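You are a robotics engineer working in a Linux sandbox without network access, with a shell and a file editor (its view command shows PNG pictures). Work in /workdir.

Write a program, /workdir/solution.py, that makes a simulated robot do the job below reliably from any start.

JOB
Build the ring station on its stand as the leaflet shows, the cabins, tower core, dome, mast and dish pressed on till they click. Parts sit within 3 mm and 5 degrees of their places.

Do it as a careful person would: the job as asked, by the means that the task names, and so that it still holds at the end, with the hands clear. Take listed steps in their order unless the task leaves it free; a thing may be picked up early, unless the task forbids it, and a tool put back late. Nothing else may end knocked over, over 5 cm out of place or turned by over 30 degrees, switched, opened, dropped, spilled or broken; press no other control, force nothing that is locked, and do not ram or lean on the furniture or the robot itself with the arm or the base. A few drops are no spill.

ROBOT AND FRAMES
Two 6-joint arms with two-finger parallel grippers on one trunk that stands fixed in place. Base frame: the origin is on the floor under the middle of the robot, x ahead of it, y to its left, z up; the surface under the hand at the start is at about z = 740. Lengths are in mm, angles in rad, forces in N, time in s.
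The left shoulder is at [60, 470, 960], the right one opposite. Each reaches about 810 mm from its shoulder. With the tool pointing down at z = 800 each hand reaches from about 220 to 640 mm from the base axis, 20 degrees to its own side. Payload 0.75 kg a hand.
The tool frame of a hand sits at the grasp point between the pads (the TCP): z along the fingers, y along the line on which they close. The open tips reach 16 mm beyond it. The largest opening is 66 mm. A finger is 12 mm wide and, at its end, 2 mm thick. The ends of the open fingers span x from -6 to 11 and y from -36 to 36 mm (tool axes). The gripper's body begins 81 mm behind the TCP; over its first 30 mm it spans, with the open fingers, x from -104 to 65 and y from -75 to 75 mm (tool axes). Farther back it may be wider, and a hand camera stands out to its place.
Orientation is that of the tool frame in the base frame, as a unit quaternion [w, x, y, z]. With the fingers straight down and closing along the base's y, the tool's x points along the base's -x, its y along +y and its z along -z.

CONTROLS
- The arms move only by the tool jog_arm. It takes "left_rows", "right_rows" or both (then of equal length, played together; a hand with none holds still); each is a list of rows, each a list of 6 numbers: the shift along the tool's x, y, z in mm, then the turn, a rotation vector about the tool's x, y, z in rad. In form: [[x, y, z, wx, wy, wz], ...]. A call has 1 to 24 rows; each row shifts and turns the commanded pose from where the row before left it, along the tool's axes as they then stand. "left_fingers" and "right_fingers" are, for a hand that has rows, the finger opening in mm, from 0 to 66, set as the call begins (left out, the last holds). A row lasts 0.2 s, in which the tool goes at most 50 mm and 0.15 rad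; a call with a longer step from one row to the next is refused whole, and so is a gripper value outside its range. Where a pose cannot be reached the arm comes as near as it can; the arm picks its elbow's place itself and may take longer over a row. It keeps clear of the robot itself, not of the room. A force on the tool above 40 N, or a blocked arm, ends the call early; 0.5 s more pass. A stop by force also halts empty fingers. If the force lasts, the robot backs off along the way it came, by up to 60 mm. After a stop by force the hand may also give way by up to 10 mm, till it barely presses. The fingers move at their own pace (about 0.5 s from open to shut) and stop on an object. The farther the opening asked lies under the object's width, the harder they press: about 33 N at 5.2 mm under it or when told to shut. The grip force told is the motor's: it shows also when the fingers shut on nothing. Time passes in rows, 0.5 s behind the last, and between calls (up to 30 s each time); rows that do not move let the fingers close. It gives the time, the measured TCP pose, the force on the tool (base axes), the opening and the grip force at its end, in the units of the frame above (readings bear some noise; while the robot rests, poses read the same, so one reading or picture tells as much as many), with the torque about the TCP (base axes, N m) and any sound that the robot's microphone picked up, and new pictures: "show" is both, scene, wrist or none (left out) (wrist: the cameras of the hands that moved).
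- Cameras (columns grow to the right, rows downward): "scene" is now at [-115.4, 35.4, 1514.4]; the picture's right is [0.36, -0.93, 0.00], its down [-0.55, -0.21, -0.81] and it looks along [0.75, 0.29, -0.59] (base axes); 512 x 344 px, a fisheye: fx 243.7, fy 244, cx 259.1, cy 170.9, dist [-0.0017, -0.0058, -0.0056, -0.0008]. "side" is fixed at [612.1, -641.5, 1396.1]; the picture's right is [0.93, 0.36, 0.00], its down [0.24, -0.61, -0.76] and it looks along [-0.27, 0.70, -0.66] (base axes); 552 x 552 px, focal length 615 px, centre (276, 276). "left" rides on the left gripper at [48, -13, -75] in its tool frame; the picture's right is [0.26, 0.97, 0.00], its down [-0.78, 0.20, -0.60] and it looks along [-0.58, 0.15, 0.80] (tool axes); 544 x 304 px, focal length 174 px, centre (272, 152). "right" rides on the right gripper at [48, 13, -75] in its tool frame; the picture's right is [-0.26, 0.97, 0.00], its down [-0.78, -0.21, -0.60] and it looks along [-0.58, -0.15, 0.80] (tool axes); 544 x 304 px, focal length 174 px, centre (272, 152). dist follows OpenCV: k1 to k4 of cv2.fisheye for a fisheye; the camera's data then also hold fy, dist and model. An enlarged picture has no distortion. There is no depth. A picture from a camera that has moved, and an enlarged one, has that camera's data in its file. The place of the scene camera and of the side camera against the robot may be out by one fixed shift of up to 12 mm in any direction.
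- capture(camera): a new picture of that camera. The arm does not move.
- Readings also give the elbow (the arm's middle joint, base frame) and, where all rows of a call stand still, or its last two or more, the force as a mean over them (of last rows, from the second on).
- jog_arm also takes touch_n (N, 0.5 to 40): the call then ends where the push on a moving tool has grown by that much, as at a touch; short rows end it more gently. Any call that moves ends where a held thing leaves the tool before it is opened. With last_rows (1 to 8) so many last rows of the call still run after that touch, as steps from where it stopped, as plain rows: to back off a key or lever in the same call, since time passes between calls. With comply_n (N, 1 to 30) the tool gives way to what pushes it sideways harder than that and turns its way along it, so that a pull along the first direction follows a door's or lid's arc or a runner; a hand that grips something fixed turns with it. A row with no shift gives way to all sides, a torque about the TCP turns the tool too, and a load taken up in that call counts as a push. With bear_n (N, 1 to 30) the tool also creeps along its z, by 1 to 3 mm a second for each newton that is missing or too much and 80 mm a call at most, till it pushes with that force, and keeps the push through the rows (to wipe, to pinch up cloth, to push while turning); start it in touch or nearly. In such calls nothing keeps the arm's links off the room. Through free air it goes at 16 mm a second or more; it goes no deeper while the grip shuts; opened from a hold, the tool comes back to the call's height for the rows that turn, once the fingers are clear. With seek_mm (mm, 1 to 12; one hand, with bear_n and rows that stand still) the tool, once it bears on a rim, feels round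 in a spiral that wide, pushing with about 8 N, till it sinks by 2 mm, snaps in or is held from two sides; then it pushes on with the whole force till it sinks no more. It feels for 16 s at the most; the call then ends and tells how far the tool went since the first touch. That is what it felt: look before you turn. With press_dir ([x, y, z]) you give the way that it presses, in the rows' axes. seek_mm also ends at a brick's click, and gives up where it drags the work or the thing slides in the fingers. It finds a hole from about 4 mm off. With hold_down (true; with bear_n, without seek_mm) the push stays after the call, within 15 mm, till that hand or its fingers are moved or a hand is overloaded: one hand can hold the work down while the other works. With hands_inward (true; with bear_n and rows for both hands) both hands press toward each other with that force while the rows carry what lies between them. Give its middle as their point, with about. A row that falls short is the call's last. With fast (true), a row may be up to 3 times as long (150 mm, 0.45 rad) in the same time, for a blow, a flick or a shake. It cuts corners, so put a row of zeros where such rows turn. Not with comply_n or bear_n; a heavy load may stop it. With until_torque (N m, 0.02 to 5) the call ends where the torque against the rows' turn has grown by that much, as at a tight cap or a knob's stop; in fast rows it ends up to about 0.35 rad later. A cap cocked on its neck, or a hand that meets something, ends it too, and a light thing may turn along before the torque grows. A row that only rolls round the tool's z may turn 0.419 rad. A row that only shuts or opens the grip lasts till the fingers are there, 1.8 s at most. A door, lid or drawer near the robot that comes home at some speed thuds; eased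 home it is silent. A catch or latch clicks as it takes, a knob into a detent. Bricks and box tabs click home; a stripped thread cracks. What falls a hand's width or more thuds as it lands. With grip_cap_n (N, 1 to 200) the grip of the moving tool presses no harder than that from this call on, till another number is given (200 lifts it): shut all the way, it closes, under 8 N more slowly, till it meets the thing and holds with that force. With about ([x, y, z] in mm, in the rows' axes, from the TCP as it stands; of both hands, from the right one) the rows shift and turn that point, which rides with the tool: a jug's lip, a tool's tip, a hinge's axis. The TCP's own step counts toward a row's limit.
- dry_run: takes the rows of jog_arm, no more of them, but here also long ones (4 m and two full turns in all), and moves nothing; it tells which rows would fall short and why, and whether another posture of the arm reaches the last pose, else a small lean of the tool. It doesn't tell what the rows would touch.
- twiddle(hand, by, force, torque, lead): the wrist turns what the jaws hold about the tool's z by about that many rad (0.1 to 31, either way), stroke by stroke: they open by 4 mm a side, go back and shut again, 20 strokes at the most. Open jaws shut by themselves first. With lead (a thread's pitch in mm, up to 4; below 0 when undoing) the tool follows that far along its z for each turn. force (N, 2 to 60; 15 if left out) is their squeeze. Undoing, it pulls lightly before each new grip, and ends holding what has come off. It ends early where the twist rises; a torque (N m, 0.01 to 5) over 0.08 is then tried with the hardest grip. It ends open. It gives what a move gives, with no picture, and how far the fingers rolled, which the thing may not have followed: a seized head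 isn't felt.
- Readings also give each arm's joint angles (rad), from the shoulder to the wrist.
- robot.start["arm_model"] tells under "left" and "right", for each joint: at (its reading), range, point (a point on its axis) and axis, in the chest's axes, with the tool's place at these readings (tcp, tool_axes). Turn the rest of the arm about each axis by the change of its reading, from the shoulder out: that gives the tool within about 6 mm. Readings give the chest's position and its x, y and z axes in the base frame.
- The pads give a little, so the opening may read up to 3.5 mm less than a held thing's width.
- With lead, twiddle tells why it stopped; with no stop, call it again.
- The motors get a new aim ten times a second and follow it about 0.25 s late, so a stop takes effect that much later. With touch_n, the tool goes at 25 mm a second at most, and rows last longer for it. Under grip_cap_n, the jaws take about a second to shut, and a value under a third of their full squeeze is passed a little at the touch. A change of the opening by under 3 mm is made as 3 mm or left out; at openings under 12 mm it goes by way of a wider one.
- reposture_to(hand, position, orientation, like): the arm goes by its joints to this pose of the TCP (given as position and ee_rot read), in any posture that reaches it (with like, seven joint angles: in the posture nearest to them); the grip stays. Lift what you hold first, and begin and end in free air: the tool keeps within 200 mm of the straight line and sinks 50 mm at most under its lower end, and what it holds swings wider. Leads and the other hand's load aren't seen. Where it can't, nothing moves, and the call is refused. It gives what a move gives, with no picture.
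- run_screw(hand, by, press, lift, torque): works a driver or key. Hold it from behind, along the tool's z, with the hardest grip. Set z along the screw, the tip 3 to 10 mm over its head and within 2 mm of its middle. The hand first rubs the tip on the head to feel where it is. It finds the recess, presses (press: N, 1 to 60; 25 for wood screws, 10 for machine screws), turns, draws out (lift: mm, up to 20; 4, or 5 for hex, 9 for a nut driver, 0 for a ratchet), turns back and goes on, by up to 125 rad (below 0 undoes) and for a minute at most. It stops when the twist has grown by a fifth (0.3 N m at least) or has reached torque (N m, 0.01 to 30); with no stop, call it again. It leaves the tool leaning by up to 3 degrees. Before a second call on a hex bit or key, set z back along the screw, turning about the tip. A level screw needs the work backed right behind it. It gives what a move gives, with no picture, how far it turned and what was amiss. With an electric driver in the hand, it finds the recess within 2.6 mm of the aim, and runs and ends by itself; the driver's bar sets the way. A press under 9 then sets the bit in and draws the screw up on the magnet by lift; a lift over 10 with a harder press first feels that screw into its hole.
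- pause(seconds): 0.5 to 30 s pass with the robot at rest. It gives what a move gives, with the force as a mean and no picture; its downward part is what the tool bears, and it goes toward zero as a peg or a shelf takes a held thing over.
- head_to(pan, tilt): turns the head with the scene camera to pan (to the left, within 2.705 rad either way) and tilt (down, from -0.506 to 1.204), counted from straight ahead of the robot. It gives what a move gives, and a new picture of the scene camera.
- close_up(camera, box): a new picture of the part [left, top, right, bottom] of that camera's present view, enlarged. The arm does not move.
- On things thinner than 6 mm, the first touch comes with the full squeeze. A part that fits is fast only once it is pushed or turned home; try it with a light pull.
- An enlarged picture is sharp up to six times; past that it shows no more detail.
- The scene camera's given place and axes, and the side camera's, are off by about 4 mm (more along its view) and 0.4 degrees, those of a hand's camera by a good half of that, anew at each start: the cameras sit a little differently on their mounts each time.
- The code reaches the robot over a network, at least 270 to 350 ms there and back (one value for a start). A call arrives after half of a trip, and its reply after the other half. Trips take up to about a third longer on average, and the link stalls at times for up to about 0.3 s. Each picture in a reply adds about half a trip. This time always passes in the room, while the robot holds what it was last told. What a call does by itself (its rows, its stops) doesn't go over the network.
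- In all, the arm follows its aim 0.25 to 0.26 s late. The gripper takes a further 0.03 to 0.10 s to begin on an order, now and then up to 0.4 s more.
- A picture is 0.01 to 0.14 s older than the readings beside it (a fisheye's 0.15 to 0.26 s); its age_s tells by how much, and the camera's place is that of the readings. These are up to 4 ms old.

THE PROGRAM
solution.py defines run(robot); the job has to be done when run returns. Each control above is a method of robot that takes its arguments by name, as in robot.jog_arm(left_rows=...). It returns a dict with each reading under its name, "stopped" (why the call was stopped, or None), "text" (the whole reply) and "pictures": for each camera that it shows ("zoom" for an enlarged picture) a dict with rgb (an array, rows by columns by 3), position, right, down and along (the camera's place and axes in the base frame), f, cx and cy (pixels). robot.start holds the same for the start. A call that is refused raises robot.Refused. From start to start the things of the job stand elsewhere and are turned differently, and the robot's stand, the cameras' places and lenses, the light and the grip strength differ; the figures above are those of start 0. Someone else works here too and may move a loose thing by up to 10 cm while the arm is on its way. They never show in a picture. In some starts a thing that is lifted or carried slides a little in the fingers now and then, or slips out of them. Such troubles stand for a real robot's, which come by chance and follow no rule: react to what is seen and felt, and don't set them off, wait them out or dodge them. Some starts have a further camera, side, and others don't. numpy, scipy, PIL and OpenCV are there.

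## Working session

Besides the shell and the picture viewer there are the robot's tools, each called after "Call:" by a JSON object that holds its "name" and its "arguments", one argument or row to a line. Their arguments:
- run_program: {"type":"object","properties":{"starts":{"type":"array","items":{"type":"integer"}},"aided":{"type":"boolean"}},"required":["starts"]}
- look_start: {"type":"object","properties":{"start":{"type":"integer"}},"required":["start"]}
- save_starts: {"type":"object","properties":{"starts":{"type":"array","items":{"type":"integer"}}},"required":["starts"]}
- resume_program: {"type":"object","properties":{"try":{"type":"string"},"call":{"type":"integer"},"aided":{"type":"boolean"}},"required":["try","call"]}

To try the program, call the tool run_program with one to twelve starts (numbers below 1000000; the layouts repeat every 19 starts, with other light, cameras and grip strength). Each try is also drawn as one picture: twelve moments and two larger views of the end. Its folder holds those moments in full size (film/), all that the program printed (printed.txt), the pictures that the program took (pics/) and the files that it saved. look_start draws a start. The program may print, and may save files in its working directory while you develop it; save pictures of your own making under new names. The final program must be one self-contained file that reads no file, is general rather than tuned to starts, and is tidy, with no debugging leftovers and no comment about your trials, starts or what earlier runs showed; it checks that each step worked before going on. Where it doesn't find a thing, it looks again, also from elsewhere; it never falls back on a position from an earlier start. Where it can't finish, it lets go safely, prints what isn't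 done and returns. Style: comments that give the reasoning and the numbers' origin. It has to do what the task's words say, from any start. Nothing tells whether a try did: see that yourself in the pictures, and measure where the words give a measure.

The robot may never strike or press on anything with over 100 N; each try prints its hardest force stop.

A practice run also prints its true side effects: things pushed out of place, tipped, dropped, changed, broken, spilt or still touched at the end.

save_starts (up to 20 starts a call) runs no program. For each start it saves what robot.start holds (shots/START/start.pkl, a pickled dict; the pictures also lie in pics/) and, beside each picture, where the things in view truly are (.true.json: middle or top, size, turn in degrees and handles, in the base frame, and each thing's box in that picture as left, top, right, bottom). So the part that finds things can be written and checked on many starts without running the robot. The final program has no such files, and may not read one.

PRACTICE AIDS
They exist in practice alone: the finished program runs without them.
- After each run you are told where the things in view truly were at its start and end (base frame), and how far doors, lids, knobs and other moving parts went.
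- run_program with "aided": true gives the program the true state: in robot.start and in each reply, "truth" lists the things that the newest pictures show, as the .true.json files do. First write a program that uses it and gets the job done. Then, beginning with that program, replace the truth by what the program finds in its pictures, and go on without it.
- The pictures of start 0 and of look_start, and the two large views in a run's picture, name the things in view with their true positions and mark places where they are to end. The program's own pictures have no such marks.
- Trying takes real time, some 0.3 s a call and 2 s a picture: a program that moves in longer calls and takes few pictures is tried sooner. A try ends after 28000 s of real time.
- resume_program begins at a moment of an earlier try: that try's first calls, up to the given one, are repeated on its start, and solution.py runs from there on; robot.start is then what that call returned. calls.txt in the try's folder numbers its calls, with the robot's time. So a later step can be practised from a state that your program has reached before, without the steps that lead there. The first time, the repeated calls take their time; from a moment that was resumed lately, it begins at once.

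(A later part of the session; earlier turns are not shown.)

```bash
cd /workdir; cat src/e_scene.py
```

```text
from d_arm import *
from scipy.spatial import cKDTree

# ---------------------------------------------------------------------------------------------
# What is on the table, as the head camera finds it
# ---------------------------------------------------------------------------------------------

TABLE = 740.
TRAY_FLOOR = 5.
NEAR_TILES = [(x, y) for x in (350, 640) for y in (270, -60, -390)]
ALL_TILES = NEAR_TILES + [(x, y) for x in (350, 640) for y in (590, -710)] + [(870, 400), (870, -450)]


class Kind:
    """What all parts of one kind share. A part's frame has its origin under it and z up as built.

    rests are the ways it can lie, the usual one first. symmetry counts the turns about z after which
    it looks the same. pinches are the places to hold it by: (middle, closing line, width, how far the
    fingertips reach past the middle, cost). entry is how far above its place it meets its pegs or its
    hole, and top the height at which fingertips can press on it, with their opening."""

    def __init__(self, name, paint, count, rests, symmetry, pinches=(), entry=0, top=None, clicks=False):
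        self.name, self.paint, self.count, self.symmetry, self.pinches = name, paint, count, symmetry, pinches
        self.entry, self.top, self.clicks = entry, top, clicks
        self.shape, self.sketch = SHAPES[name], SKETCHES[name]
        self.skin = self.shape.skin(2 if count else 10 if name == 'leaflet' else 3)
        self.tree = cKDTree(self.skin)
        self.middle, self.half = (self.skin.min(0) + self.skin.max(0)) / 2, np.ptp(self.skin, axis=0) / 2
        self.radius = norm(self.skin - self.middle, axis=1).max()
        self.spins = np.array([about_z(2 * PI * k / symmetry) for k in range(symmetry)])
        self.rests = []
        for R in rests:
            T = R @ shift(*-self.middle)
            self.rests.append(shift(0, 0, -carry(T, self.skin)[:, 2].min()) @ T)
        self.free_rests = self.rests[name == 'panel':]       # a panel stands only in a holder

    def lying(self, T):
        """Which rest the pose T is nearest to, and all poses that look like T and lie in that way."""
        poses, ups = T @ self.spins, np.array([R[2, :3] for R in self.rests])
        if self.symmetry == ROUND:       # a round part's x axis is put where the rests have it
            poses = T @ about_z(np.arctan2(-T[2, 1], -T[2, 0])) @ self.spins
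        alike = poses[:, 2, :3] @ ups.T
        k = alike.max(0).argmax()
        return k, poses if abs(ups[k][2]) > .99 else poses[[alike[:, k].argmax()]]


FLAT, OVER = pose(), about_x(PI)
ROUND = 24      # a round part counts as having this many equal headings
ACROSS, ALONG = (0, 1, 0), (1, 0, 0)
KINDS = {k.name: k for k in [
    Kind('stand', GREY, 0, [FLAT], 2),
    Kind('ring_tray', SLATE, 0, [FLAT], 1),
    Kind('tower_tray', SLATE, 0, [FLAT], 1),
    Kind('leaflet', 0, 0, [FLAT], 1),
    Kind('cabin', ORANGE, 4, [FLAT, about_x(PI / 2), OVER, about_y(PI / 2)], 2,
         [((0, 0, 10), ACROSS, 19.7, 6, 0), ((0, 0, 10), ALONG, 41.5, 6, .5)], 9, (18.5, 0), True),
    Kind('segment', WHITE, 4, [FLAT, OVER], 1,
         [((80.6 * np.cos(a) - 80, 80.6 * np.sin(a), 4.75), (np.cos(a), np.sin(a), 0), 17, 3.5, 4 * a * a)
          for a in rad([0, 10, -10, 20, -20, 29, -29])], 19, (9.5, 0)),
    Kind('deck', BLUE, 1, [FLAT, OVER], ROUND, [((0, 0, 5), ACROSS, 50, 3.5, 0)], 19, (10, 22)),
    Kind('dish', YELLOW, 1, [FLAT, OVER, about_y(rad(52))], ROUND, [((0, 0, 16), ACROSS, 36, 5, 0)], 7, (13, 8), True),
    Kind('mast', RED, 1, [about_y(rad(96))], ROUND,
         [((0, 0, z), ACROSS, 9.6, 3.5, cost) for z, cost in ((22, 0), (27, .5), (18, 1))], 9, (42, 0), True),
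    Kind('dome', WHITE, 1, [FLAT, about_y(rad(100)), OVER], ROUND, [((0, 0, 6), ACROSS, 34, 4.5, 0)], 9, (23, 5), True),
    Kind('panel', NAVY, 2, [FLAT, about_x(PI / 2)], 2,
         [((0, 0, 68), ACROSS, 3, 6, 0), ((10, 0, 71), ACROSS, 3, 4, .6), ((-10, 0, 71), ACROSS, 3, 4, .6),
          ((0, 0, 71), ALONG, 32, 4, .7), ((0, 0, 60), ALONG, 32, 5, .7), ((0, 0, 45), ALONG, 32, 5, 1)], 12, (76, 16)),
    Kind('core', GREY, 1, [about_y(PI / 2), FLAT], ROUND,
         [((0, 0, 24), ACROSS, 28, 7, 0), ((0, 0, 38), ACROSS, 28, 5, 1), ((0, 0, 54), ACROSS, 9.9, 4, 3)], 14, (63, 0), True)]}

# The leaflet's steps: each kind with its places in the stand's frame.
STEPS = [('segment', [about_z(PI / 4 + k * PI / 2) @ shift(80, 0, 48) for k in range(4)]),
         ('cabin', [about_z(k * PI / 2) @ shift(80, 0, 58) @ about_z(PI / 2) for k in range(4)]),
         ('core', [shift(0, 0, 48)]),
         ('deck', [shift(0, 0, 92)]),
         ('dome', [shift(0, 0, 102)]),
         ('mast', [shift(0, 0, 116.5)]),
         ('dish', [shift(0, 0, 151.5)]),
         ('panel', [shift(48, 0, 48), shift(-48, 0, 48)])]


class Thing:
    def __init__(self, kind, T, merit=1.):
        self.kind, self.T, self.merit = kind, T, merit
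        self.failed = []        # the hands and grasps that didn't hold it
        self.relays = self.looks = 0        # how often it has been set down, and looked at in vain
        self.place = None       # its pose in the stand's frame, once it is on it
        self.clicked, self.home, self.high, self.pushes = False, False, 0., 0

    def failures(self, arm, grasp):
        """The added cost of trying again what has failed before."""
        return sum(1 + 3 * (a is arm and norm(apart(g.G, grasp.G) * (1, 1, 1, 20, 20, 20)) < 8) for a, g in self.failed)

    @property
    def centre(self):
        return carry(self.T, self.kind.middle)

    def points(self):
        return carry(self.T, self.kind.skin)

    def overlaps(self, other):
        if norm(self.centre - other.centre) > self.kind.radius + other.kind.radius:
            return False
        return (other.kind.tree.query(carry(inv(other.T), self.points()))[0] < 3).mean() > .12


class Scene:
    """The stand, the trays, the leaflet, the loose parts and the parts built so far."""

    def __init__(self, robot):
        self.robot = robot
        self.stand, self.trays, self.leaflet = None, [], None
        self.loose, self.built = [], []
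        self.phantoms = []                     # parts that a closer look didn't bear out
        self.station = SHAPES['stand']
        self.head = None
        self.slip = np.zeros(3)                # the head camera's true place less its stated one

    def station_without(self, thing):
        return SHAPES['stand'] + join(t.kind.shape.at(t.place) for t in self.built if t is not thing)

    def put_on(self, thing, place):
        thing.place, thing.T = place, self.stand.T @ place
        thing.clicked, thing.home, thing.pushes = False, False, 0
        self.built.append(thing)
        self.station = self.station_without(None)

    def forget(self, thing):
        """The thing is no longer where it was, on the table or on the stand."""
        (self.loose if thing.place is None else self.built).remove(thing)
        thing.place, self.station = None, self.station_without(None)

    def open_places(self, kind):
        return [p for p in dict(STEPS)[kind.name] if not any(t.kind is kind and np.array_equal(t.place, p) for t in self.built)]

    def due(self):
        """The kind of part that the leaflet wants next, or None."""
        return next((KINDS[name] for name, _ in STEPS if self.open_places(KINDS[name])), None)

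    def floor(self, P):
        """The height of the table or tray under these points."""
        P = np.asarray(P)
        z = np.full(P.shape[:-1], TABLE)
        for tray in self.trays:
            inside = (np.abs(carry(inv(tray.T), P)[..., :2]) < tray.kind.half[:2]).all(-1)
            z = np.where(inside, TABLE + TRAY_FLOOR, z)
        return z

    def inland(self, point):
        """How far a point lies inside the area that trays and stand span. That is surely table; its edges aren't known."""
        corners = [carry(t.T, np.array(rectangle(-1, 1, -1, 1, 0)) * t.kind.half) for t in self.trays]
        hull = cv2.convexHull(np.concatenate(corners + [carry(self.stand.T, circle(90, 0))])[:, :2].astype(np.float32))
        return cv2.pointPolygonTest(hull, (float(point[0]), float(point[1])), True)

    def holders(self):
        """The poses of panels that stand in the tower tray's two holders."""
        return [t.T @ shift(97, y, TRAY_FLOOR + 1) @ about_z(PI / 2) for t in self.trays if t.kind.name == 'tower_tray' for y in (-45, 45)]

    def holder_of(self, kind, T):
        near = [H for H in self.holders() if kind.name == 'panel' and norm(carry(H, kind.middle) - carry(T, kind.middle)) < 20]
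        return near[0] if near else None

    def resting(self, kind, T):
        """T set flat on the table or tray, in the way of lying that it is nearest to."""
        holder = self.holder_of(kind, T)
        if holder is not None:
            return holder
        rest, (T, *_) = kind.lying(T)
        up, middle = T[:3, :3] @ kind.rests[rest][2, :3], carry(T, kind.middle)
        R = turn(unit(np.cross(up, UP)) * angle(up, UP)) @ T[:3, :3]
        return pose(R, (*middle[:2], self.floor(middle) + carry(kind.rests[rest], kind.middle)[2])) @ shift(*-kind.middle)

    def photograph(self, spots):
        """A sharp view from the head, pieced together from enlargements round these spots on the table."""
        if self.head is None:
            self.head = View(self.robot.head_to(pan=-.05, tilt=.9)['pictures']['scene'])
        tiles = []
        for x, y in spots:
            C = carry(inv(self.head.camera), (x, y, TABLE))
            off = np.hypot(*C[:2])
            u, v = self.head.c + self.head.f * np.arctan2(off, C[2]) * C[:2] / off      # the fisheye's projection
            tiles.append(View(self.robot.close_up(camera='scene', box=[u - 52, v - 52, u + 52, v + 52])['pictures']['zoom']))
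        view = mosaic(tiles, 1000.)      # about a pixel to the millimetre, which the search is made for
        return view.variant(shift(*self.slip) @ view.camera)

    def correct_slip(self, d):
        """The head camera has turned out to stand d from where it was taken to, and so has all that it saw."""
        self.slip = self.slip + d
        for thing in [self.stand, self.leaflet] + self.trays + self.loose:
            if thing:
                thing.T = shift(*d) @ thing.T

    def drop_on_floor(self, view, T, kind, height):
        """T slid along the line of sight until the part's middle is at that height."""
        centre = carry(T, kind.middle)
        return shift(*view.on_level(view.project(centre), height) - centre) @ T

    def find_large(self, view, kind, shape, spots, headings, reach):
        """The stand, a tray or the leaflet: the best match near any of the spots."""
        tries = []
        for spot in spots:
            piece = view.around(carry(shift(*spot), kind.middle), kind.radius + reach)
            tries += [(*sweep(shape, shift(*spot) @ about_z(a), piece, reach), piece) for a in headings]
        fits = []
        for _, T, piece in sorted(tries, key=lambda t: -t[0])[:4]:
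            T = self.drop_on_floor(view, T, kind, TABLE + kind.middle[2])
            fits.append(Fit(shape, [piece], T, doubt(T, (15, 15, 6 if self.stand is None else 1), (.3, .3, 4))))
        return max(fits, key=lambda f: f.score)

    def find_stand(self, view):
        """Its black foot is the darkest large patch on the table."""
        dark = -cv2.blur(np.log(view.rgb[::4, ::4].max(2).astype(np.float32) + 10), (22, 18))
        P = view.on_level(np.stack(np.meshgrid(np.arange(dark.shape[1]), np.arange(dark.shape[0])), -1) * 4, TABLE)
        dark -= cv2.blur(dark, (50, 50)) + 9 * ((P[..., 0] < 300) | (P[..., 0] > 720) | (np.abs(P[..., 1] + 60) > 400))
        spots = []
        for _ in range(3):
            spots.append(P.reshape(-1, 3)[dark.argmax()])
            dark[norm(P - spots[-1], axis=-1) < 80] = -99
        fit = self.find_large(view, KINDS['stand'], self.station, spots, np.arange(0, 2 * PI if self.built else PI, rad(6)), 45)
        if fit.match < .5:
            raise Trouble('the stand is not to be seen')
        return fit.T

    def first_survey(self):
        view = self.photograph(NEAR_TILES)
        T = self.find_stand(view)
        # The stand's size in the picture tells how far the camera is off along its line of sight.
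        along = unit(T[:3, 3] - view.camera[:3, 3])
        self.slip = along * (TABLE - T[2, 3]) / along[2]
        view = view.variant(shift(*self.slip) @ view.camera)
        self.stand = Thing(KINDS['stand'], level(shift(*self.slip) @ T))
        y = T[1, 3]
        for name, spots in (('ring_tray', [(450, y + 250)]), ('tower_tray', [(450, y - 240)]), ('leaflet', [(660, y - 120), (660, y + 30)])):
            fit = self.find_large(view, KINDS[name], SKETCHES[name], [(*s, TABLE) for s in spots], rad(np.arange(-16, 17, 2.5)), 140)
            if fit.match > .4:
                thing = Thing(KINDS[name], level(fit.T))
                if name == 'leaflet':
                    self.leaflet = thing
                else:
                    self.trays.append(thing)
        self.find_parts(view)

    def judge(self, view, kind, T, cov):
        """Fits a part near T. Its merit, up to 1, tells how well its edges and its colour are borne out."""
        piece = view.around(carry(T, kind.middle), kind.radius + 15)
        fit = Fit(kind.sketch, [piece], T, cov, first=1)
        mask = cv2.erode(piece.silhouette(kind.sketch, fit.T), np.ones((2, 2))) > 0
        filled = piece.likeness(kind.paint)[mask].mean() if mask.any() else 0
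        return Thing(kind, fit.T, (fit.match + fit.rim) / 2 * min(1, .25 + 1.5 * filled) * fit.count / (fit.count + 3))

    def seeds(self, view, kind, count, within):
        """The pixels round which most edges of the kind's colour lie that no known thing explains."""
        free = view.rgb.any(2) * (1 - view.mask(view.cover[view.cover[:, :, 2].max(1) < 150]))       # less the hand's own fingers
        for shape, T in self.solids() + [(SHAPES['leaflet'], self.leaflet.T @ shift(0, 0, 6))] * bool(self.leaflet):
            free[view.silhouette(shape, T) > 0] = 0
        for tray in self.trays:
            for u in Contour(tray.kind.shape, tray.T, view, 3000).u:
                cv2.circle(free, (round(u[0]), round(u[1])), 3, 0, -1)
        edges = view.once('edges', lambda: norm(np.dstack(view.slopes(1.)), axis=2))
        heat = edges ** 2 / (edges ** 2 + .04 ** 2) * view.likeness(kind.paint) * cv2.erode(free, np.ones((7, 7)))
        heat = cv2.GaussianBlur(heat.astype(np.float32), (0, 0), 8)[::4, ::4].copy()
        P = view.on_level(np.stack(np.meshgrid(np.arange(heat.shape[1]), np.arange(heat.shape[0])), -1) * 4, TABLE)
        heat[(P[..., 0] < 240) | (np.hypot(P[..., 0] - 60, np.abs(P[..., 1]) - 470) > 780) | (np.abs(P[..., 1]) > 750)] = 0
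        out = []
        while len(out) < count and heat.max() > .015:
            v, u = np.unravel_index(heat.argmax(), heat.shape)
            out += [(4 * u, 4 * v)] * (self.inland(P[v, u]) > -within)
            cv2.circle(heat, (int(u), int(v)), int(3 + kind.radius / 7), 0, -1)
        return out

    def candidates(self, view, kind, seed, rests):
        """The best fits of a part that lies, in one of these ways, at about that pixel."""
        tries, reach = [], 12 + kind.radius * .6
        for rest in rests:
            height = carry(rest, kind.middle)[2]
            spot = view.on_level(seed, TABLE + TRAY_FLOOR + height) - height * UP
            piece = view.around(spot + height * UP, kind.radius + reach)
            same = kind.symmetry if abs(rest[2, 2]) > .99 else 1
            for a in np.arange(0, 2 * PI / same - .01, rad(10 if kind.radius > 40 else 15)):
                tries.append((*sweep(kind.sketch, shift(*spot) @ about_z(a) @ rest, piece, reach), height))
        out = []
        for score, T, height in sorted(tries, key=lambda t: -t[0])[:4 * len(rests) + 8 * (kind.count == 1)]:
            T = self.drop_on_floor(view, T, kind, self.floor(carry(T, kind.middle)) + height)
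            out.append(self.judge(view, kind, T, doubt(T, (8, 8, 2), (5, 5, 12))))
        return out

    def find_parts(self, view, within=170):
        """Confirms the trays and the loose parts in a view, then searches up to within mm outside them for the other parts."""
        for tray in self.trays:
            if view.shows(tray.points()[::50] + 12 * UP) > .7:
                self.refit_tray(view, tray)
        view = view.variant(cover=self.furniture())
        for thing in self.loose[:]:
            if view.shows(thing.points()[::10] + 3 * UP) > .7:
                new = self.judge(view, thing.kind, thing.T, doubt(thing.T, (5, 5, 1), (2, 2, 5)))
                if new.merit < .3 or norm(new.centre - thing.centre) > 14:
                    self.forget(thing)
                elif new.merit > .45:
                    thing.T = self.resting(thing.kind, new.T)
        # Clear matches in the usual way of lying are taken first, so that they can't be mistaken for others.
        for most_rests, least_merit in ((1, .5), (4, .4)):
            for kind in (k for k in KINDS.values() if self.missing(k)):
                if kind.name == 'panel' and most_rests == 1:
                    found, least = [self.judge(view, kind, H, doubt(H, (3, 3, .5), 1)) for H in self.holders()], .35
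                else:
                    seeds, least = self.seeds(view, kind, 2 + 3 * self.missing(kind), within), least_merit
                    found = [t for seed in seeds for t in self.candidates(view, kind, seed, kind.free_rests[:most_rests])]
                for thing in sorted(found, key=lambda t: -t.merit):
                    mistaken = any(t.kind is kind and norm(t.centre - thing.centre) < 12 for t in self.phantoms)
                    if thing.merit > least and self.missing(kind) and not mistaken and not any(map(thing.overlaps, self.loose)):
                        thing.T = self.resting(kind, thing.T)
                        self.loose.append(thing)

    def refit_tray(self, view, tray):
        fit = Fit(tray.kind.shape, [view], tray.T, doubt(tray.T, (4, 4, .7), (.2, .2, 1.5)))
        if fit.match > .5 and fit.count > 150:
            tray.T = level(fit.T)
        return fit

    def refresh(self, view):
        """Brings the trays and the parts that a close view shows into line with it, so that the gaps between them are right."""
        for tray in self.trays:
            self.refit_tray(view.variant(cover=self.solids()), tray)
        for thing in self.loose:
            if view.shows(thing.points()[::10]) > .5:
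                T = self.resting(thing.kind, thing.T)
                fit = Fit(thing.kind.shape, [view.variant(cover=self.beside(thing))], T, doubt(T, (4, 4, 1), (1, 1, 6)))
                if fit.match > .6 and fit.count > 30:
                    thing.T = self.resting(thing.kind, fit.T)

    def beside(self, thing):
        """All that may hide some of the thing."""
        near = [t for t in self.loose + self.trays if t is not thing and norm(t.centre - thing.centre) < t.kind.radius + 110]
        return [(self.station_without(thing) if thing.place is not None else self.station, self.stand.T)] + [(t.kind.shape, t.T) for t in near]

    def stand_seen(self):
        """The stand's pose as the head camera has it now."""
        view = self.photograph([self.stand.T[:2, 3] + (25, 0)])
        fit = Fit(self.station, [view], self.stand.T, doubt(self.stand.T, (4, 4, .5), (.2, .2, 2)))
        return level(fit.T if fit.match > .55 else self.find_stand(self.photograph(NEAR_TILES)))

    def survey(self, tiles=NEAR_TILES, within=170):
        view = self.photograph(tiles)
        fit = Fit(self.station, [view.around(self.stand.centre, 170)], self.stand.T, doubt(self.stand.T, (4, 4, .5), (.2, .2, 2)))
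        if fit.match < .55 or norm(fit.T[:2, 3] - self.stand.T[:2, 3]) > 5:
            self.move_stand(self.find_stand(view))
        self.find_parts(view, within)

    def move_stand(self, T):
        """The stand looks the same after half a turn; of the two, the pose nearer the last one is kept."""
        self.stand.T = level(T @ about_z(PI * (T[:3, 0] @ self.stand.T[:3, 0] < 0)))
        for thing in self.built:
            thing.T = self.stand.T @ thing.place

    def missing(self, kind):
        return kind.count - sum(t.kind is kind for t in self.loose + self.built)

    def lacks(self):
        return any(self.missing(kind) for kind in KINDS.values())

    def furniture(self):
        return [(self.station, self.stand.T)] + [(t.kind.shape, t.T) for t in self.trays]

    def solids(self):
        return [(self.station, self.stand.T)] + [(t.kind.shape, t.T) for t in self.loose]


def level(T):
    """T set flat on the table."""
    return shift(T[0, 3], T[1, 3], TABLE) @ about_z(np.arctan2(T[1, 0], T[0, 0]))
```

```bash
cd /workdir; cat src/f_plan.py
```

```text
from e_scene import *

# ---------------------------------------------------------------------------------------------
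# Planning: which hand takes which part how, so that it can also put it in its place
# ---------------------------------------------------------------------------------------------

# The hand in the tool's frame. A finger's sections: z, x from and to, y from and to (outward from its pad).
FINGER = np.array([[-81, -19, 19, 8, 28], [-58, -19, 25, 8, 29], [-48, -19, 23, 8, 29], [-37, -19.5, 19.5, 4.9, 24.2],
                   [15.6, -2, 9, 0, 2.6]])
# Its body, wrist, camera housing and camera, each as its least and its greatest corner.
BOXES = np.array([[(-36, -75, -111), (36, 75, -81)], [(-42, -50, -230), (42, 50, -111)],
                  [(-106, -24, -135), (-36, 24, -88)], [(36, -27, -105), (66, 27, -68)]], float)
CORNERS = np.array([[(b[i, 0], b[j, 1], b[k, 2]) for i in (0, 1) for j in (0, 1) for k in (0, 1)] for b in BOXES]).reshape(-1, 3)
BODY_ROOM = 5.      # the body keeps this much more room than the fingertips, being farther from where the camera aims
PLAY = 4.           # room between each open finger and the part as the hand comes down
RELEASE = 3.        # and as it lets go
SIGHT = unit(TIP - (48, 0, -75))        # from the hand's camera to its fingertips


def hand_gap(P, narrow, wide):
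    """About how far the nearest of the points (tool frame) is from the hand, while it opens from narrow to wide."""
    gap = 50.
    x, y, z = P[(np.abs(P[:, 0]) < 50) & (P[:, 2] > -81) & (P[:, 2] < 60)].T
    if len(x):
        x0, x1, y0, y1 = (np.interp(z, FINGER[:, 0], FINGER[:, k]) for k in range(1, 5))
        gap = np.max([x0 - x, x - x1, y0 + narrow / 2 - np.abs(y), np.abs(y) - y1 - wide / 2, z - 15.6], 0).min()
    P = P[P[:, 2] < -30]
    for low, high in BOXES if len(P) else ():
        gap = min(gap, np.maximum(low - P, P - high).max(1).min() - BODY_ROOM)
    return gap


def tightness(gap, least=-1.):
    return np.inf if gap < least else max(0, 2.5 - gap) ** 2 / 2


class Space:
    """Everything that a hand or a carried part could run into, as points."""

    def __init__(self, scene, *without):
        self.scene = scene
        things = [scene.stand, scene.leaflet] + scene.trays + scene.loose + scene.built
        if scene.missing(KINDS['panel']):       # a panel that was overlooked would be the worst thing to run into
            things += [Thing(KINDS['panel'], H) for H in scene.holders()] * (scene.due() is not KINDS['panel'])
        P = np.concatenate([t.points() for t in things if t and t not in without])
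        self.P = P[P[:, 2] > TABLE + TRAY_FLOOR + 1.5]
        self.tree, self.from_above = cKDTree(self.P), cKDTree(self.P[:, :2])
        self.coarse = self.P[np.unique(np.round(self.P / 8), axis=0, return_index=True)[1]]

    def gap(self, T, narrow, wide, fine=True):
        """The room round a hand at T: to things, and to the table or tray under it."""
        near = self.P[np.abs(self.P - T[:3, 3]).max(1) < 70] if fine else self.P[:0]
        gap = hand_gap(carry(inv(T), np.r_[near, self.coarse]), narrow, wide)
        tips = carry(T, [(x, y, 15.6) for x in (-2, 9) for y in (-wide / 2 - 2, wide / 2 + 2)])
        body = carry(T, CORNERS)
        return min(gap, (tips[:, 2] - self.scene.floor(tips)).min() + 1.5, body[:, 2].min() - TABLE - TRAY_FLOOR - BODY_ROOM)

    def part_gap(self, kind, T):
        return self.tree.query(carry(T, kind.skin[::5]), distance_upper_bound=40)[0].min()

    def crowding(self, kind, T):
        """What it costs to lower a part to T and lift it again. The ring overhangs, so the room counts as seen from above."""
        return 2 * tightness(self.from_above.query(carry(T, kind.skin[::5])[:, :2], distance_upper_bound=40)[0].min() / 7, 1)

    def cost(self, T, width, opening, least):
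        """What it costs to have the hand come down to T and go up again, open round a part."""
        gap = np.inf
        for lift in (0, 12, 35):
            gap = min(gap, self.gap(shift(0, 0, lift) @ T, width + 1, opening))
            if gap < least:
                break
        return tightness(gap, least)


class Grasp:
    """G is the tool's pose in the part's frame.

    A skewed grasp comes in turned by skew, and the closing fingers swing the part round to match."""

    def __init__(self, G, width, cost, middle=None, skew=np.eye(4), play=PLAY):
        self.G, self.width, self.cost, self.middle = G, width, cost, middle
        self.skew, self.opening = skew, min(width + 2 * play, 66)

    def varied(self, R, yaw, roll, lift, play):
        """For a part that lies as R says: skewed, less deep, or with the fingers opened less."""
        up = R[2, :3]
        skew = pose(turn(yaw * up) @ turn(roll * np.cross(self.G[:3, 1], up)), self.middle) @ shift(*-self.middle)
        new = Grasp(self.G, self.width, self.cost + 2 + 10 * yaw ** 2 + 40 * roll ** 2 + (lift > 0) + (play < PLAY),
                    self.middle, skew, play + 12 * abs(yaw) + 4 * abs(roll))
        tips = [(x, side * (new.opening / 2 + 2.4), 15.6) for x in (-1.1, 8.4) for side in (1, -1)]
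        new.G = shift(*up * max(lift, 1.2 - carry(R @ skew @ self.G, tips)[:, 2].min())) @ self.G
        return new


@lru_cache(None)
def grasps(kind, rest):
    """The ways to hold a part that lies so: each level pinch, either way round, leaning about the closing line."""
    R, out = kind.rests[rest], []
    up = R[2, :3]
    for middle, line, width, depth, cost in kind.pinches:
        if abs(up @ line) > .2:
            continue
        for y in (np.array(line, float), -np.array(line, float)):
            z = -unit(up - (up @ y) * y)
            for lean in rad(np.arange(-91, 92, 7)):
                G = pose(np.c_[np.cross(y, z), y, z], middle) @ about_y(lean) @ shift(*depth * UP - TIP)
                # The fingertips' lower corner stays a millimetre above the floor.
                lift = max(0, 1.2 - carry(R @ G, [(-1.1, 0, 15.6), (8.4, 0, 15.6)])[:, 2].min())
                G = shift(*lift * up) @ G
                clear = carry(R @ G, CORNERS)[:, 2].min() > BODY_ROOM + 2
                if clear and lift < depth - .3 and hand_gap(carry(inv(G), kind.skin), width + 2 * PLAY, 66) > 0:
                    out.append(Grasp(G, width, cost + (lean / .8) ** 2 + 2 * (lift / depth) ** 2, np.array(middle, float)))
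    return out


@lru_cache(None)
def awkward_grasps(kind, rest, changes, free):
    """Grasps for a part that is hemmed in or barely in reach, with so many changes each. Only a free part can swing."""
    R, out = kind.rests[rest], []
    upright = abs(R[2, 2]) > .99
    yaws = (0, -.3, .3, -.6, .6) if free and not (kind.symmetry == ROUND and upright) else (0,)
    plain = sorted(grasps(kind, rest), key=lambda g: g.cost)[:120 // changes ** 2]
    for yaw, roll, lift, play in product(yaws, (0, -.12, .12, -.22, .22) if free else (0,), (0, 3.5), (PLAY, 2)):
        if (yaw != 0) + (roll != 0) + (lift != 0) + (play != PLAY) == changes:
            out += [g.varied(R, yaw, roll, lift, play) for g in plain]
    # A round part on its side has to be gripped beyond its axis.
    least = 1.2 if kind.symmetry == ROUND and not upright else -1
    return [g for g in out if (g.middle - carry(g.G, TIP)) @ R[2, :3] > least]


@lru_cache(None)
def presses(kind):
    """The ways to set the fingertips on top of a part, by their ends or, leaning, by their lower corners."""
    (height, opening), out = kind.top, []
    for lean in rad(np.arange(-48, 49, 8)):
        G = shift(0, 0, height) @ DOWN @ about_y(lean) @ shift(*np.sign(lean) * np.array([4., 0, 0]) - TIP)
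        if hand_gap(carry(inv(shift(0, 0, 2) @ G), kind.skin), opening, opening) > 0:
            out.append(Grasp(G, opening, 4 * lean * lean))
    return out


class Choices:
    """One hand's poses for each grasp (rows) of a part at each of some poses (columns), with their costs.

    Reach is costed for all at once. Room is slow to reckon, so it is added only where a plan would use it."""

    def __init__(self, arm, space, grasps, poses, least=-1., above=0., picking=False):
        self.space, self.grasps, self.poses, self.least = space, grasps, poses, least
        self.arm, self.openings = arm, [g.opening if picking else g.width + 2 * RELEASE for g in grasps]
        self.tools = poses @ np.reshape([g.skew @ g.G if picking else g.G for g in grasps], (-1, 1, 4, 4))
        strain = np.maximum(arm.strain(self.tools), arm.strain(shift(0, 0, above) @ self.tools)) if above else arm.strain(self.tools)
        # The camera judges distance least well, so it should look down on the part rather than across.
        lean, slant = (np.arccos(np.clip(-self.tools[..., 2, :3] @ line, -1, 1)) for line in (UP, SIGHT))
        self.costs = strain + .5 * lean ** 2 + (2.5 if above else .7) * slant ** 2
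        if picking:      # a hand that is already over the part had better not turn far
            near = norm(arm.tool()[:3, 3] - poses[0][:3, 3]) < 200
            self.costs += (1.5 if near else .1) * np.abs(arm.joints_for(self.tools) - arm.q)[..., 3:].max(-1)
        self.known = np.zeros(self.costs.shape, bool)

    def confirm(self, b, k):
        """True if that cost was final already."""
        if self.known[b, k]:
            return True
        self.known[b, k] = True
        self.costs[b, k] += self.space.cost(self.tools[b, k], self.grasps[b].width, self.openings[b], self.least)
        return False

    def best(self):
        """The final cost and the column of each grasp's best pose."""
        for b, row in enumerate(self.costs):
            while np.isfinite(row.min()) and not self.confirm(b, row.argmin()):
                pass
        return self.costs.min(1), self.costs.argmin(1)

    def winner(self, own):
        """The least cost of all, with each grasp's own added, and its row and column."""
        while self.costs.size:
            total = self.costs + np.reshape(own, (-1, 1))
            b, k = np.unravel_index(total.argmin(), total.shape)
            if np.isinf(total[b, k]) or self.confirm(b, k):
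                return total[b, k], b, k
        return np.inf, 0, 0


class Plan:
    """arm takes thing, which lies at source, by grasp and brings it to target: into its place, or else onto the table."""

    def __init__(self, cost, arm, thing, grasp, source, target, place):
        self.cost, self.arm, self.thing, self.grasp = cost, arm, thing, grasp
        self.source, self.target, self.place = source, target, place

    @property
    def tool(self):
        """The hand's pose for taking the thing."""
        return self.source @ self.grasp.skew @ self.grasp.G


def cheapest(plans):
    return min((p for p in plans if p and np.isfinite(p.cost)), key=lambda p: p.cost, default=None)


# The rests that a part may be set down in, with their costs, if not only its first. A round part on its side may roll.
RELAY_RESTS = {'core': {1: 0, 0: 2}, 'panel': {1: 0}, 'cabin': {0: 0, 1: 2}}


class Planner:
    def __init__(self, scene, arms):
        self.scene, self.arms = scene, arms
        self.least = -1.        # the least room round the fingers as they come down on a part
        self.blocked = []       # spots where a part could not be set down

    def picks(self, arm, thing, space):
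        """The grasps by which that hand can take the thing, with their costs and the thing's pose for each."""
        rest, poses = thing.kind.lying(thing.T)
        free, out = thing.place is None and self.scene.holder_of(thing.kind, thing.T) is None, []
        if norm(thing.centre - arm.shoulder) > STRETCH + HAND + 50:
            return out
        for changes, enough in ((0, 6), (1, 12), (2, 0)):
            options = awkward_grasps(thing.kind, rest, changes, free) if changes else grasps(thing.kind, rest)
            costs, columns = Choices(arm, space, options, poses, self.least, picking=True).best()
            out += [(c + g.cost + thing.failures(arm, g), g, poses[k]) for c, g, k in zip(costs, options, columns) if np.isfinite(c)]
            out.sort(key=lambda pick: pick[0])
            if out and out[0][0] < enough:
                break
        return out

    def fittings(self, arm, kind, options, places, space):
        poses = np.concatenate([self.scene.stand.T @ place @ kind.spins for place in places])
        return Choices(arm, space, options, poses, least=.5, above=30)

    def direct(self, thing, arms, held=None, instead_of=None):
        """The best way to take the thing and fit it in one go: into an open place, or into that of another part."""
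        space, plans = Space(self.scene, thing, instead_of), []
        places = [instead_of.place] if instead_of else self.scene.open_places(thing.kind)
        for arm in arms:
            picks = held or self.picks(arm, thing, space)
            ends = self.fittings(arm, thing.kind, [p[1] for p in picks], places, space)
            cost, b, k = ends.winner([p[0] for p in picks])
            if np.isfinite(cost):
                plans.append(Plan(cost, arm, thing, *picks[b][1:], ends.poses[k], places[k // thing.kind.symmetry]))
        return cheapest(plans)

    def spots(self, thing, rest, space):
        """Poses on bare table or tray where a part might be set down. One that is not due keeps away from those that are."""
        shunned, out = [t.centre[:2] for t in self.scene.loose if t.kind is self.scene.due() is not thing.kind], []
        for spot in product(np.arange(310, 610, 20), np.arange(-480, 391, 20)):
            if self.scene.inland(spot) > 25 and space.from_above.query(spot)[0] > 16 and all(norm(p - spot) > 110 for p in shunned) \
                    and all(norm(p - spot) > 50 for p in self.blocked):
                T = shift(*spot, self.scene.floor((*spot, 0)))
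                out += [T @ about_z(k * PI / 12) @ thing.kind.rests[rest] for k in range(24)]
        return np.reshape(out, (-1, 4, 4))

    def relay_cost(self, thing):
        """Setting a part down and taking it anew; dearer each time, so that it doesn't go on for ever."""
        return 5. + 4 * thing.relays

    def by_relay(self, thing, arms, held=None):
        """The first half of the best way that sets the thing down once, for the other hand or another grasp."""
        kind, space, best = thing.kind, Space(self.scene, thing), None
        firsts = [(arm, held or self.picks(arm, thing, space)[:40]) for arm in arms]
        for rest, extra in RELAY_RESTS.get(kind.name, {0: 0}).items():
            spots, extra = self.spots(thing, rest, space), extra + self.relay_cost(thing)
            same = kind.symmetry if abs(kind.rests[rest][2, 2]) > .99 else 1
            halves = [[], []]
            for arm, picks in firsts:
                if picks and len(spots):
                    halves[0].append((Choices(arm, space, [p[1] for p in picks], spots, 1.), np.array([p[0] for p in picks]), picks))
            for arm in self.arms if halves[0] else ():
                options = grasps(kind, rest)
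                costs = self.fittings(arm, kind, options, self.scene.open_places(kind), space).best()[0] + [g.cost for g in options]
                keep = [b for b in np.argsort(costs)[:25] if np.isfinite(costs[b])]
                if keep:
                    halves[1].append((Choices(arm, space, [options[b] for b in keep], spots, 1.), costs[keep], None))
            if not all(halves):
                continue
            crowding = np.full(len(spots) // same, np.nan)
            members = np.arange(len(spots)).reshape(-1, same, 24 // same).transpose(0, 2, 1).reshape(-1, same)
            for _ in range(1500):
                totals = [np.array([(c.costs + own[:, None]).min(0) for c, own, _ in half]) for half in halves]
                total = extra + sum(t.min(0)[members].min(1) for t in totals) + np.nan_to_num(crowding, nan=0, posinf=np.inf)
                n = total.argmin()
                if not total[n] < (best.cost if best else np.inf):
                    break
                if np.isnan(crowding[n]):
                    for m in np.argsort(total)[:40]:
                        crowding[m] = space.crowding(kind, spots[members[m, 0]])
                    continue
                chosen = []
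                for half, t in zip(halves, totals):
                    h, i = np.unravel_index(t[:, members[n]].argmin(), (len(half), same))
                    choices, own, picks = half[h]
                    chosen.append((choices, (choices.costs[:, members[n, i]] + own).argmin(), members[n, i], picks))
                if all([choices.confirm(b, k) for choices, b, k, _ in chosen]):
                    choices, b, k, picks = chosen[0]
                    best = Plan(total[n], choices.arm, thing, picks[b][1], picks[b][2], spots[k], None)
                    break
        return best

    def by_stand(self, things):
        """With no room on the table within both hands' reach, the stand can serve: a part that doesn't click moves
        on from an easy place to the hard one, and leaves its own to one of the things."""
        plans = []
        for old in self.scene.built:
            plan = old.kind is things[0].kind and not old.kind.clicks and self.direct(old, self.arms)
            after = plan and cheapest(self.direct(t, self.arms, instead_of=old) for t in things)
            if after:
                plan.cost += after.cost + self.relay_cost(old) + 5
                plans.append(plan)
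        return cheapest(plans)

    def by_clearing(self, things):
        """Sets down elsewhere a neighbour that keeps the hands from one of the things."""
        for thing in things:
            for other in sorted(self.scene.loose, key=lambda t: norm(t.centre - thing.centre))[1:4]:
                space = Space(self.scene, thing, other)
                if other.kind is not thing.kind and other.relays < 2 and any(p[0] < 8 for arm in self.arms for p in self.picks(arm, thing, space)):
                    plan = self.by_relay(other, self.arms)
                    if plan:
                        return plan

    def aside(self, thing, arms, held=None):
        """Sets the thing down wherever there is room, away from where it lay and the nearer the middle the better."""
        space, plans = Space(self.scene, thing), []
        spots = self.spots(thing, 1 if thing.kind.name == 'panel' else thing.kind.lying(thing.T)[0], space)
        middles = spots[:, :3, :3] @ thing.kind.middle + spots[:, :3, 3]
        extra = norm(middles - (380, 0, TABLE), axis=1) / 100 + 9 * (norm(middles - thing.centre, axis=1) < 60) + 30
        extra += [space.crowding(thing.kind, T) for T in spots]
        for arm in arms:
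            picks = held or self.picks(arm, thing, space)[:10]
            choices = Choices(arm, space, [p[1] for p in picks], spots, 1.)
            choices.costs += extra
            cost, b, k = choices.winner([p[0] for p in picks])
            if np.isfinite(cost):
                plans.append(Plan(cost, arm, thing, *picks[b][1:], spots[k], None))
        return cheapest(plans)

    def move(self, thing, arm):
        """That hand's best move with the thing."""
        best = self.direct(thing, [arm]) if thing.kind is self.scene.due() else None
        if thing.place is None and (best is None or best.cost > self.relay_cost(thing) + 4):
            best = cheapest([best, self.by_relay(thing, [arm])]) or self.aside(thing, [arm])
        return best

    def plan(self, things):
        """The best next move toward fitting one of the things, or None. The roundabout ways are tried only if need be."""
        best = cheapest(self.direct(t, self.arms) for t in things)
        for thing in sorted(things, key=lambda t: len(t.failed)):
            if best is None or best.place is not None and best.cost > self.relay_cost(thing) + 4:
                best = cheapest([best, self.by_relay(thing, self.arms)])
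        if best is None or best.cost > 14:
            best = cheapest([best, self.by_stand(things)])
        return best or self.by_clearing(things) or cheapest(self.aside(t, self.arms) for t in things)

    def onward(self, arm, hopeful=True):
        """How to go on with a part in the hand, as it sits there: into its place, or else down somewhere.

        If it has slid too far for that, it is set down as if it had not, and the table pushes it straight."""
        held, thing = arm.held, arm.held.thing
        now = Grasp(inv(held.P), held.width, 0)
        best = hopeful and thing.kind is self.scene.due() and self.direct(thing, [arm], [(0, now, None)])
        for way in (self.by_relay, self.aside):
            for grasp in (now, held.grasp):
                best = best or way(thing, [arm], [(0, grasp, None)])
        return best or Plan(0, arm, thing, held.grasp, None, held.source, None)

    def pressing(self, thing):
        """A hand and its pose for pressing on a part that stands on its pegs."""
        space, options = Space(self.scene, thing), presses(thing.kind)
        # On a panel's thin top both fingertips have to stand crosswise, or they slide off.
        poses = np.array([thing.T @ about_z(k * PI / 12) for k in ((5, 6, 7, 17, 18, 19) if thing.kind.name == 'panel' else range(24))])
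        winners = [Choices(arm, space, options, poses, .5, 30).winner([g.cost for g in options]) for arm in self.arms]
        return cheapest(Plan(cost, arm, thing, options[b], None, poses[k], thing.place) for arm, (cost, b, k) in zip(self.arms, winners))
```

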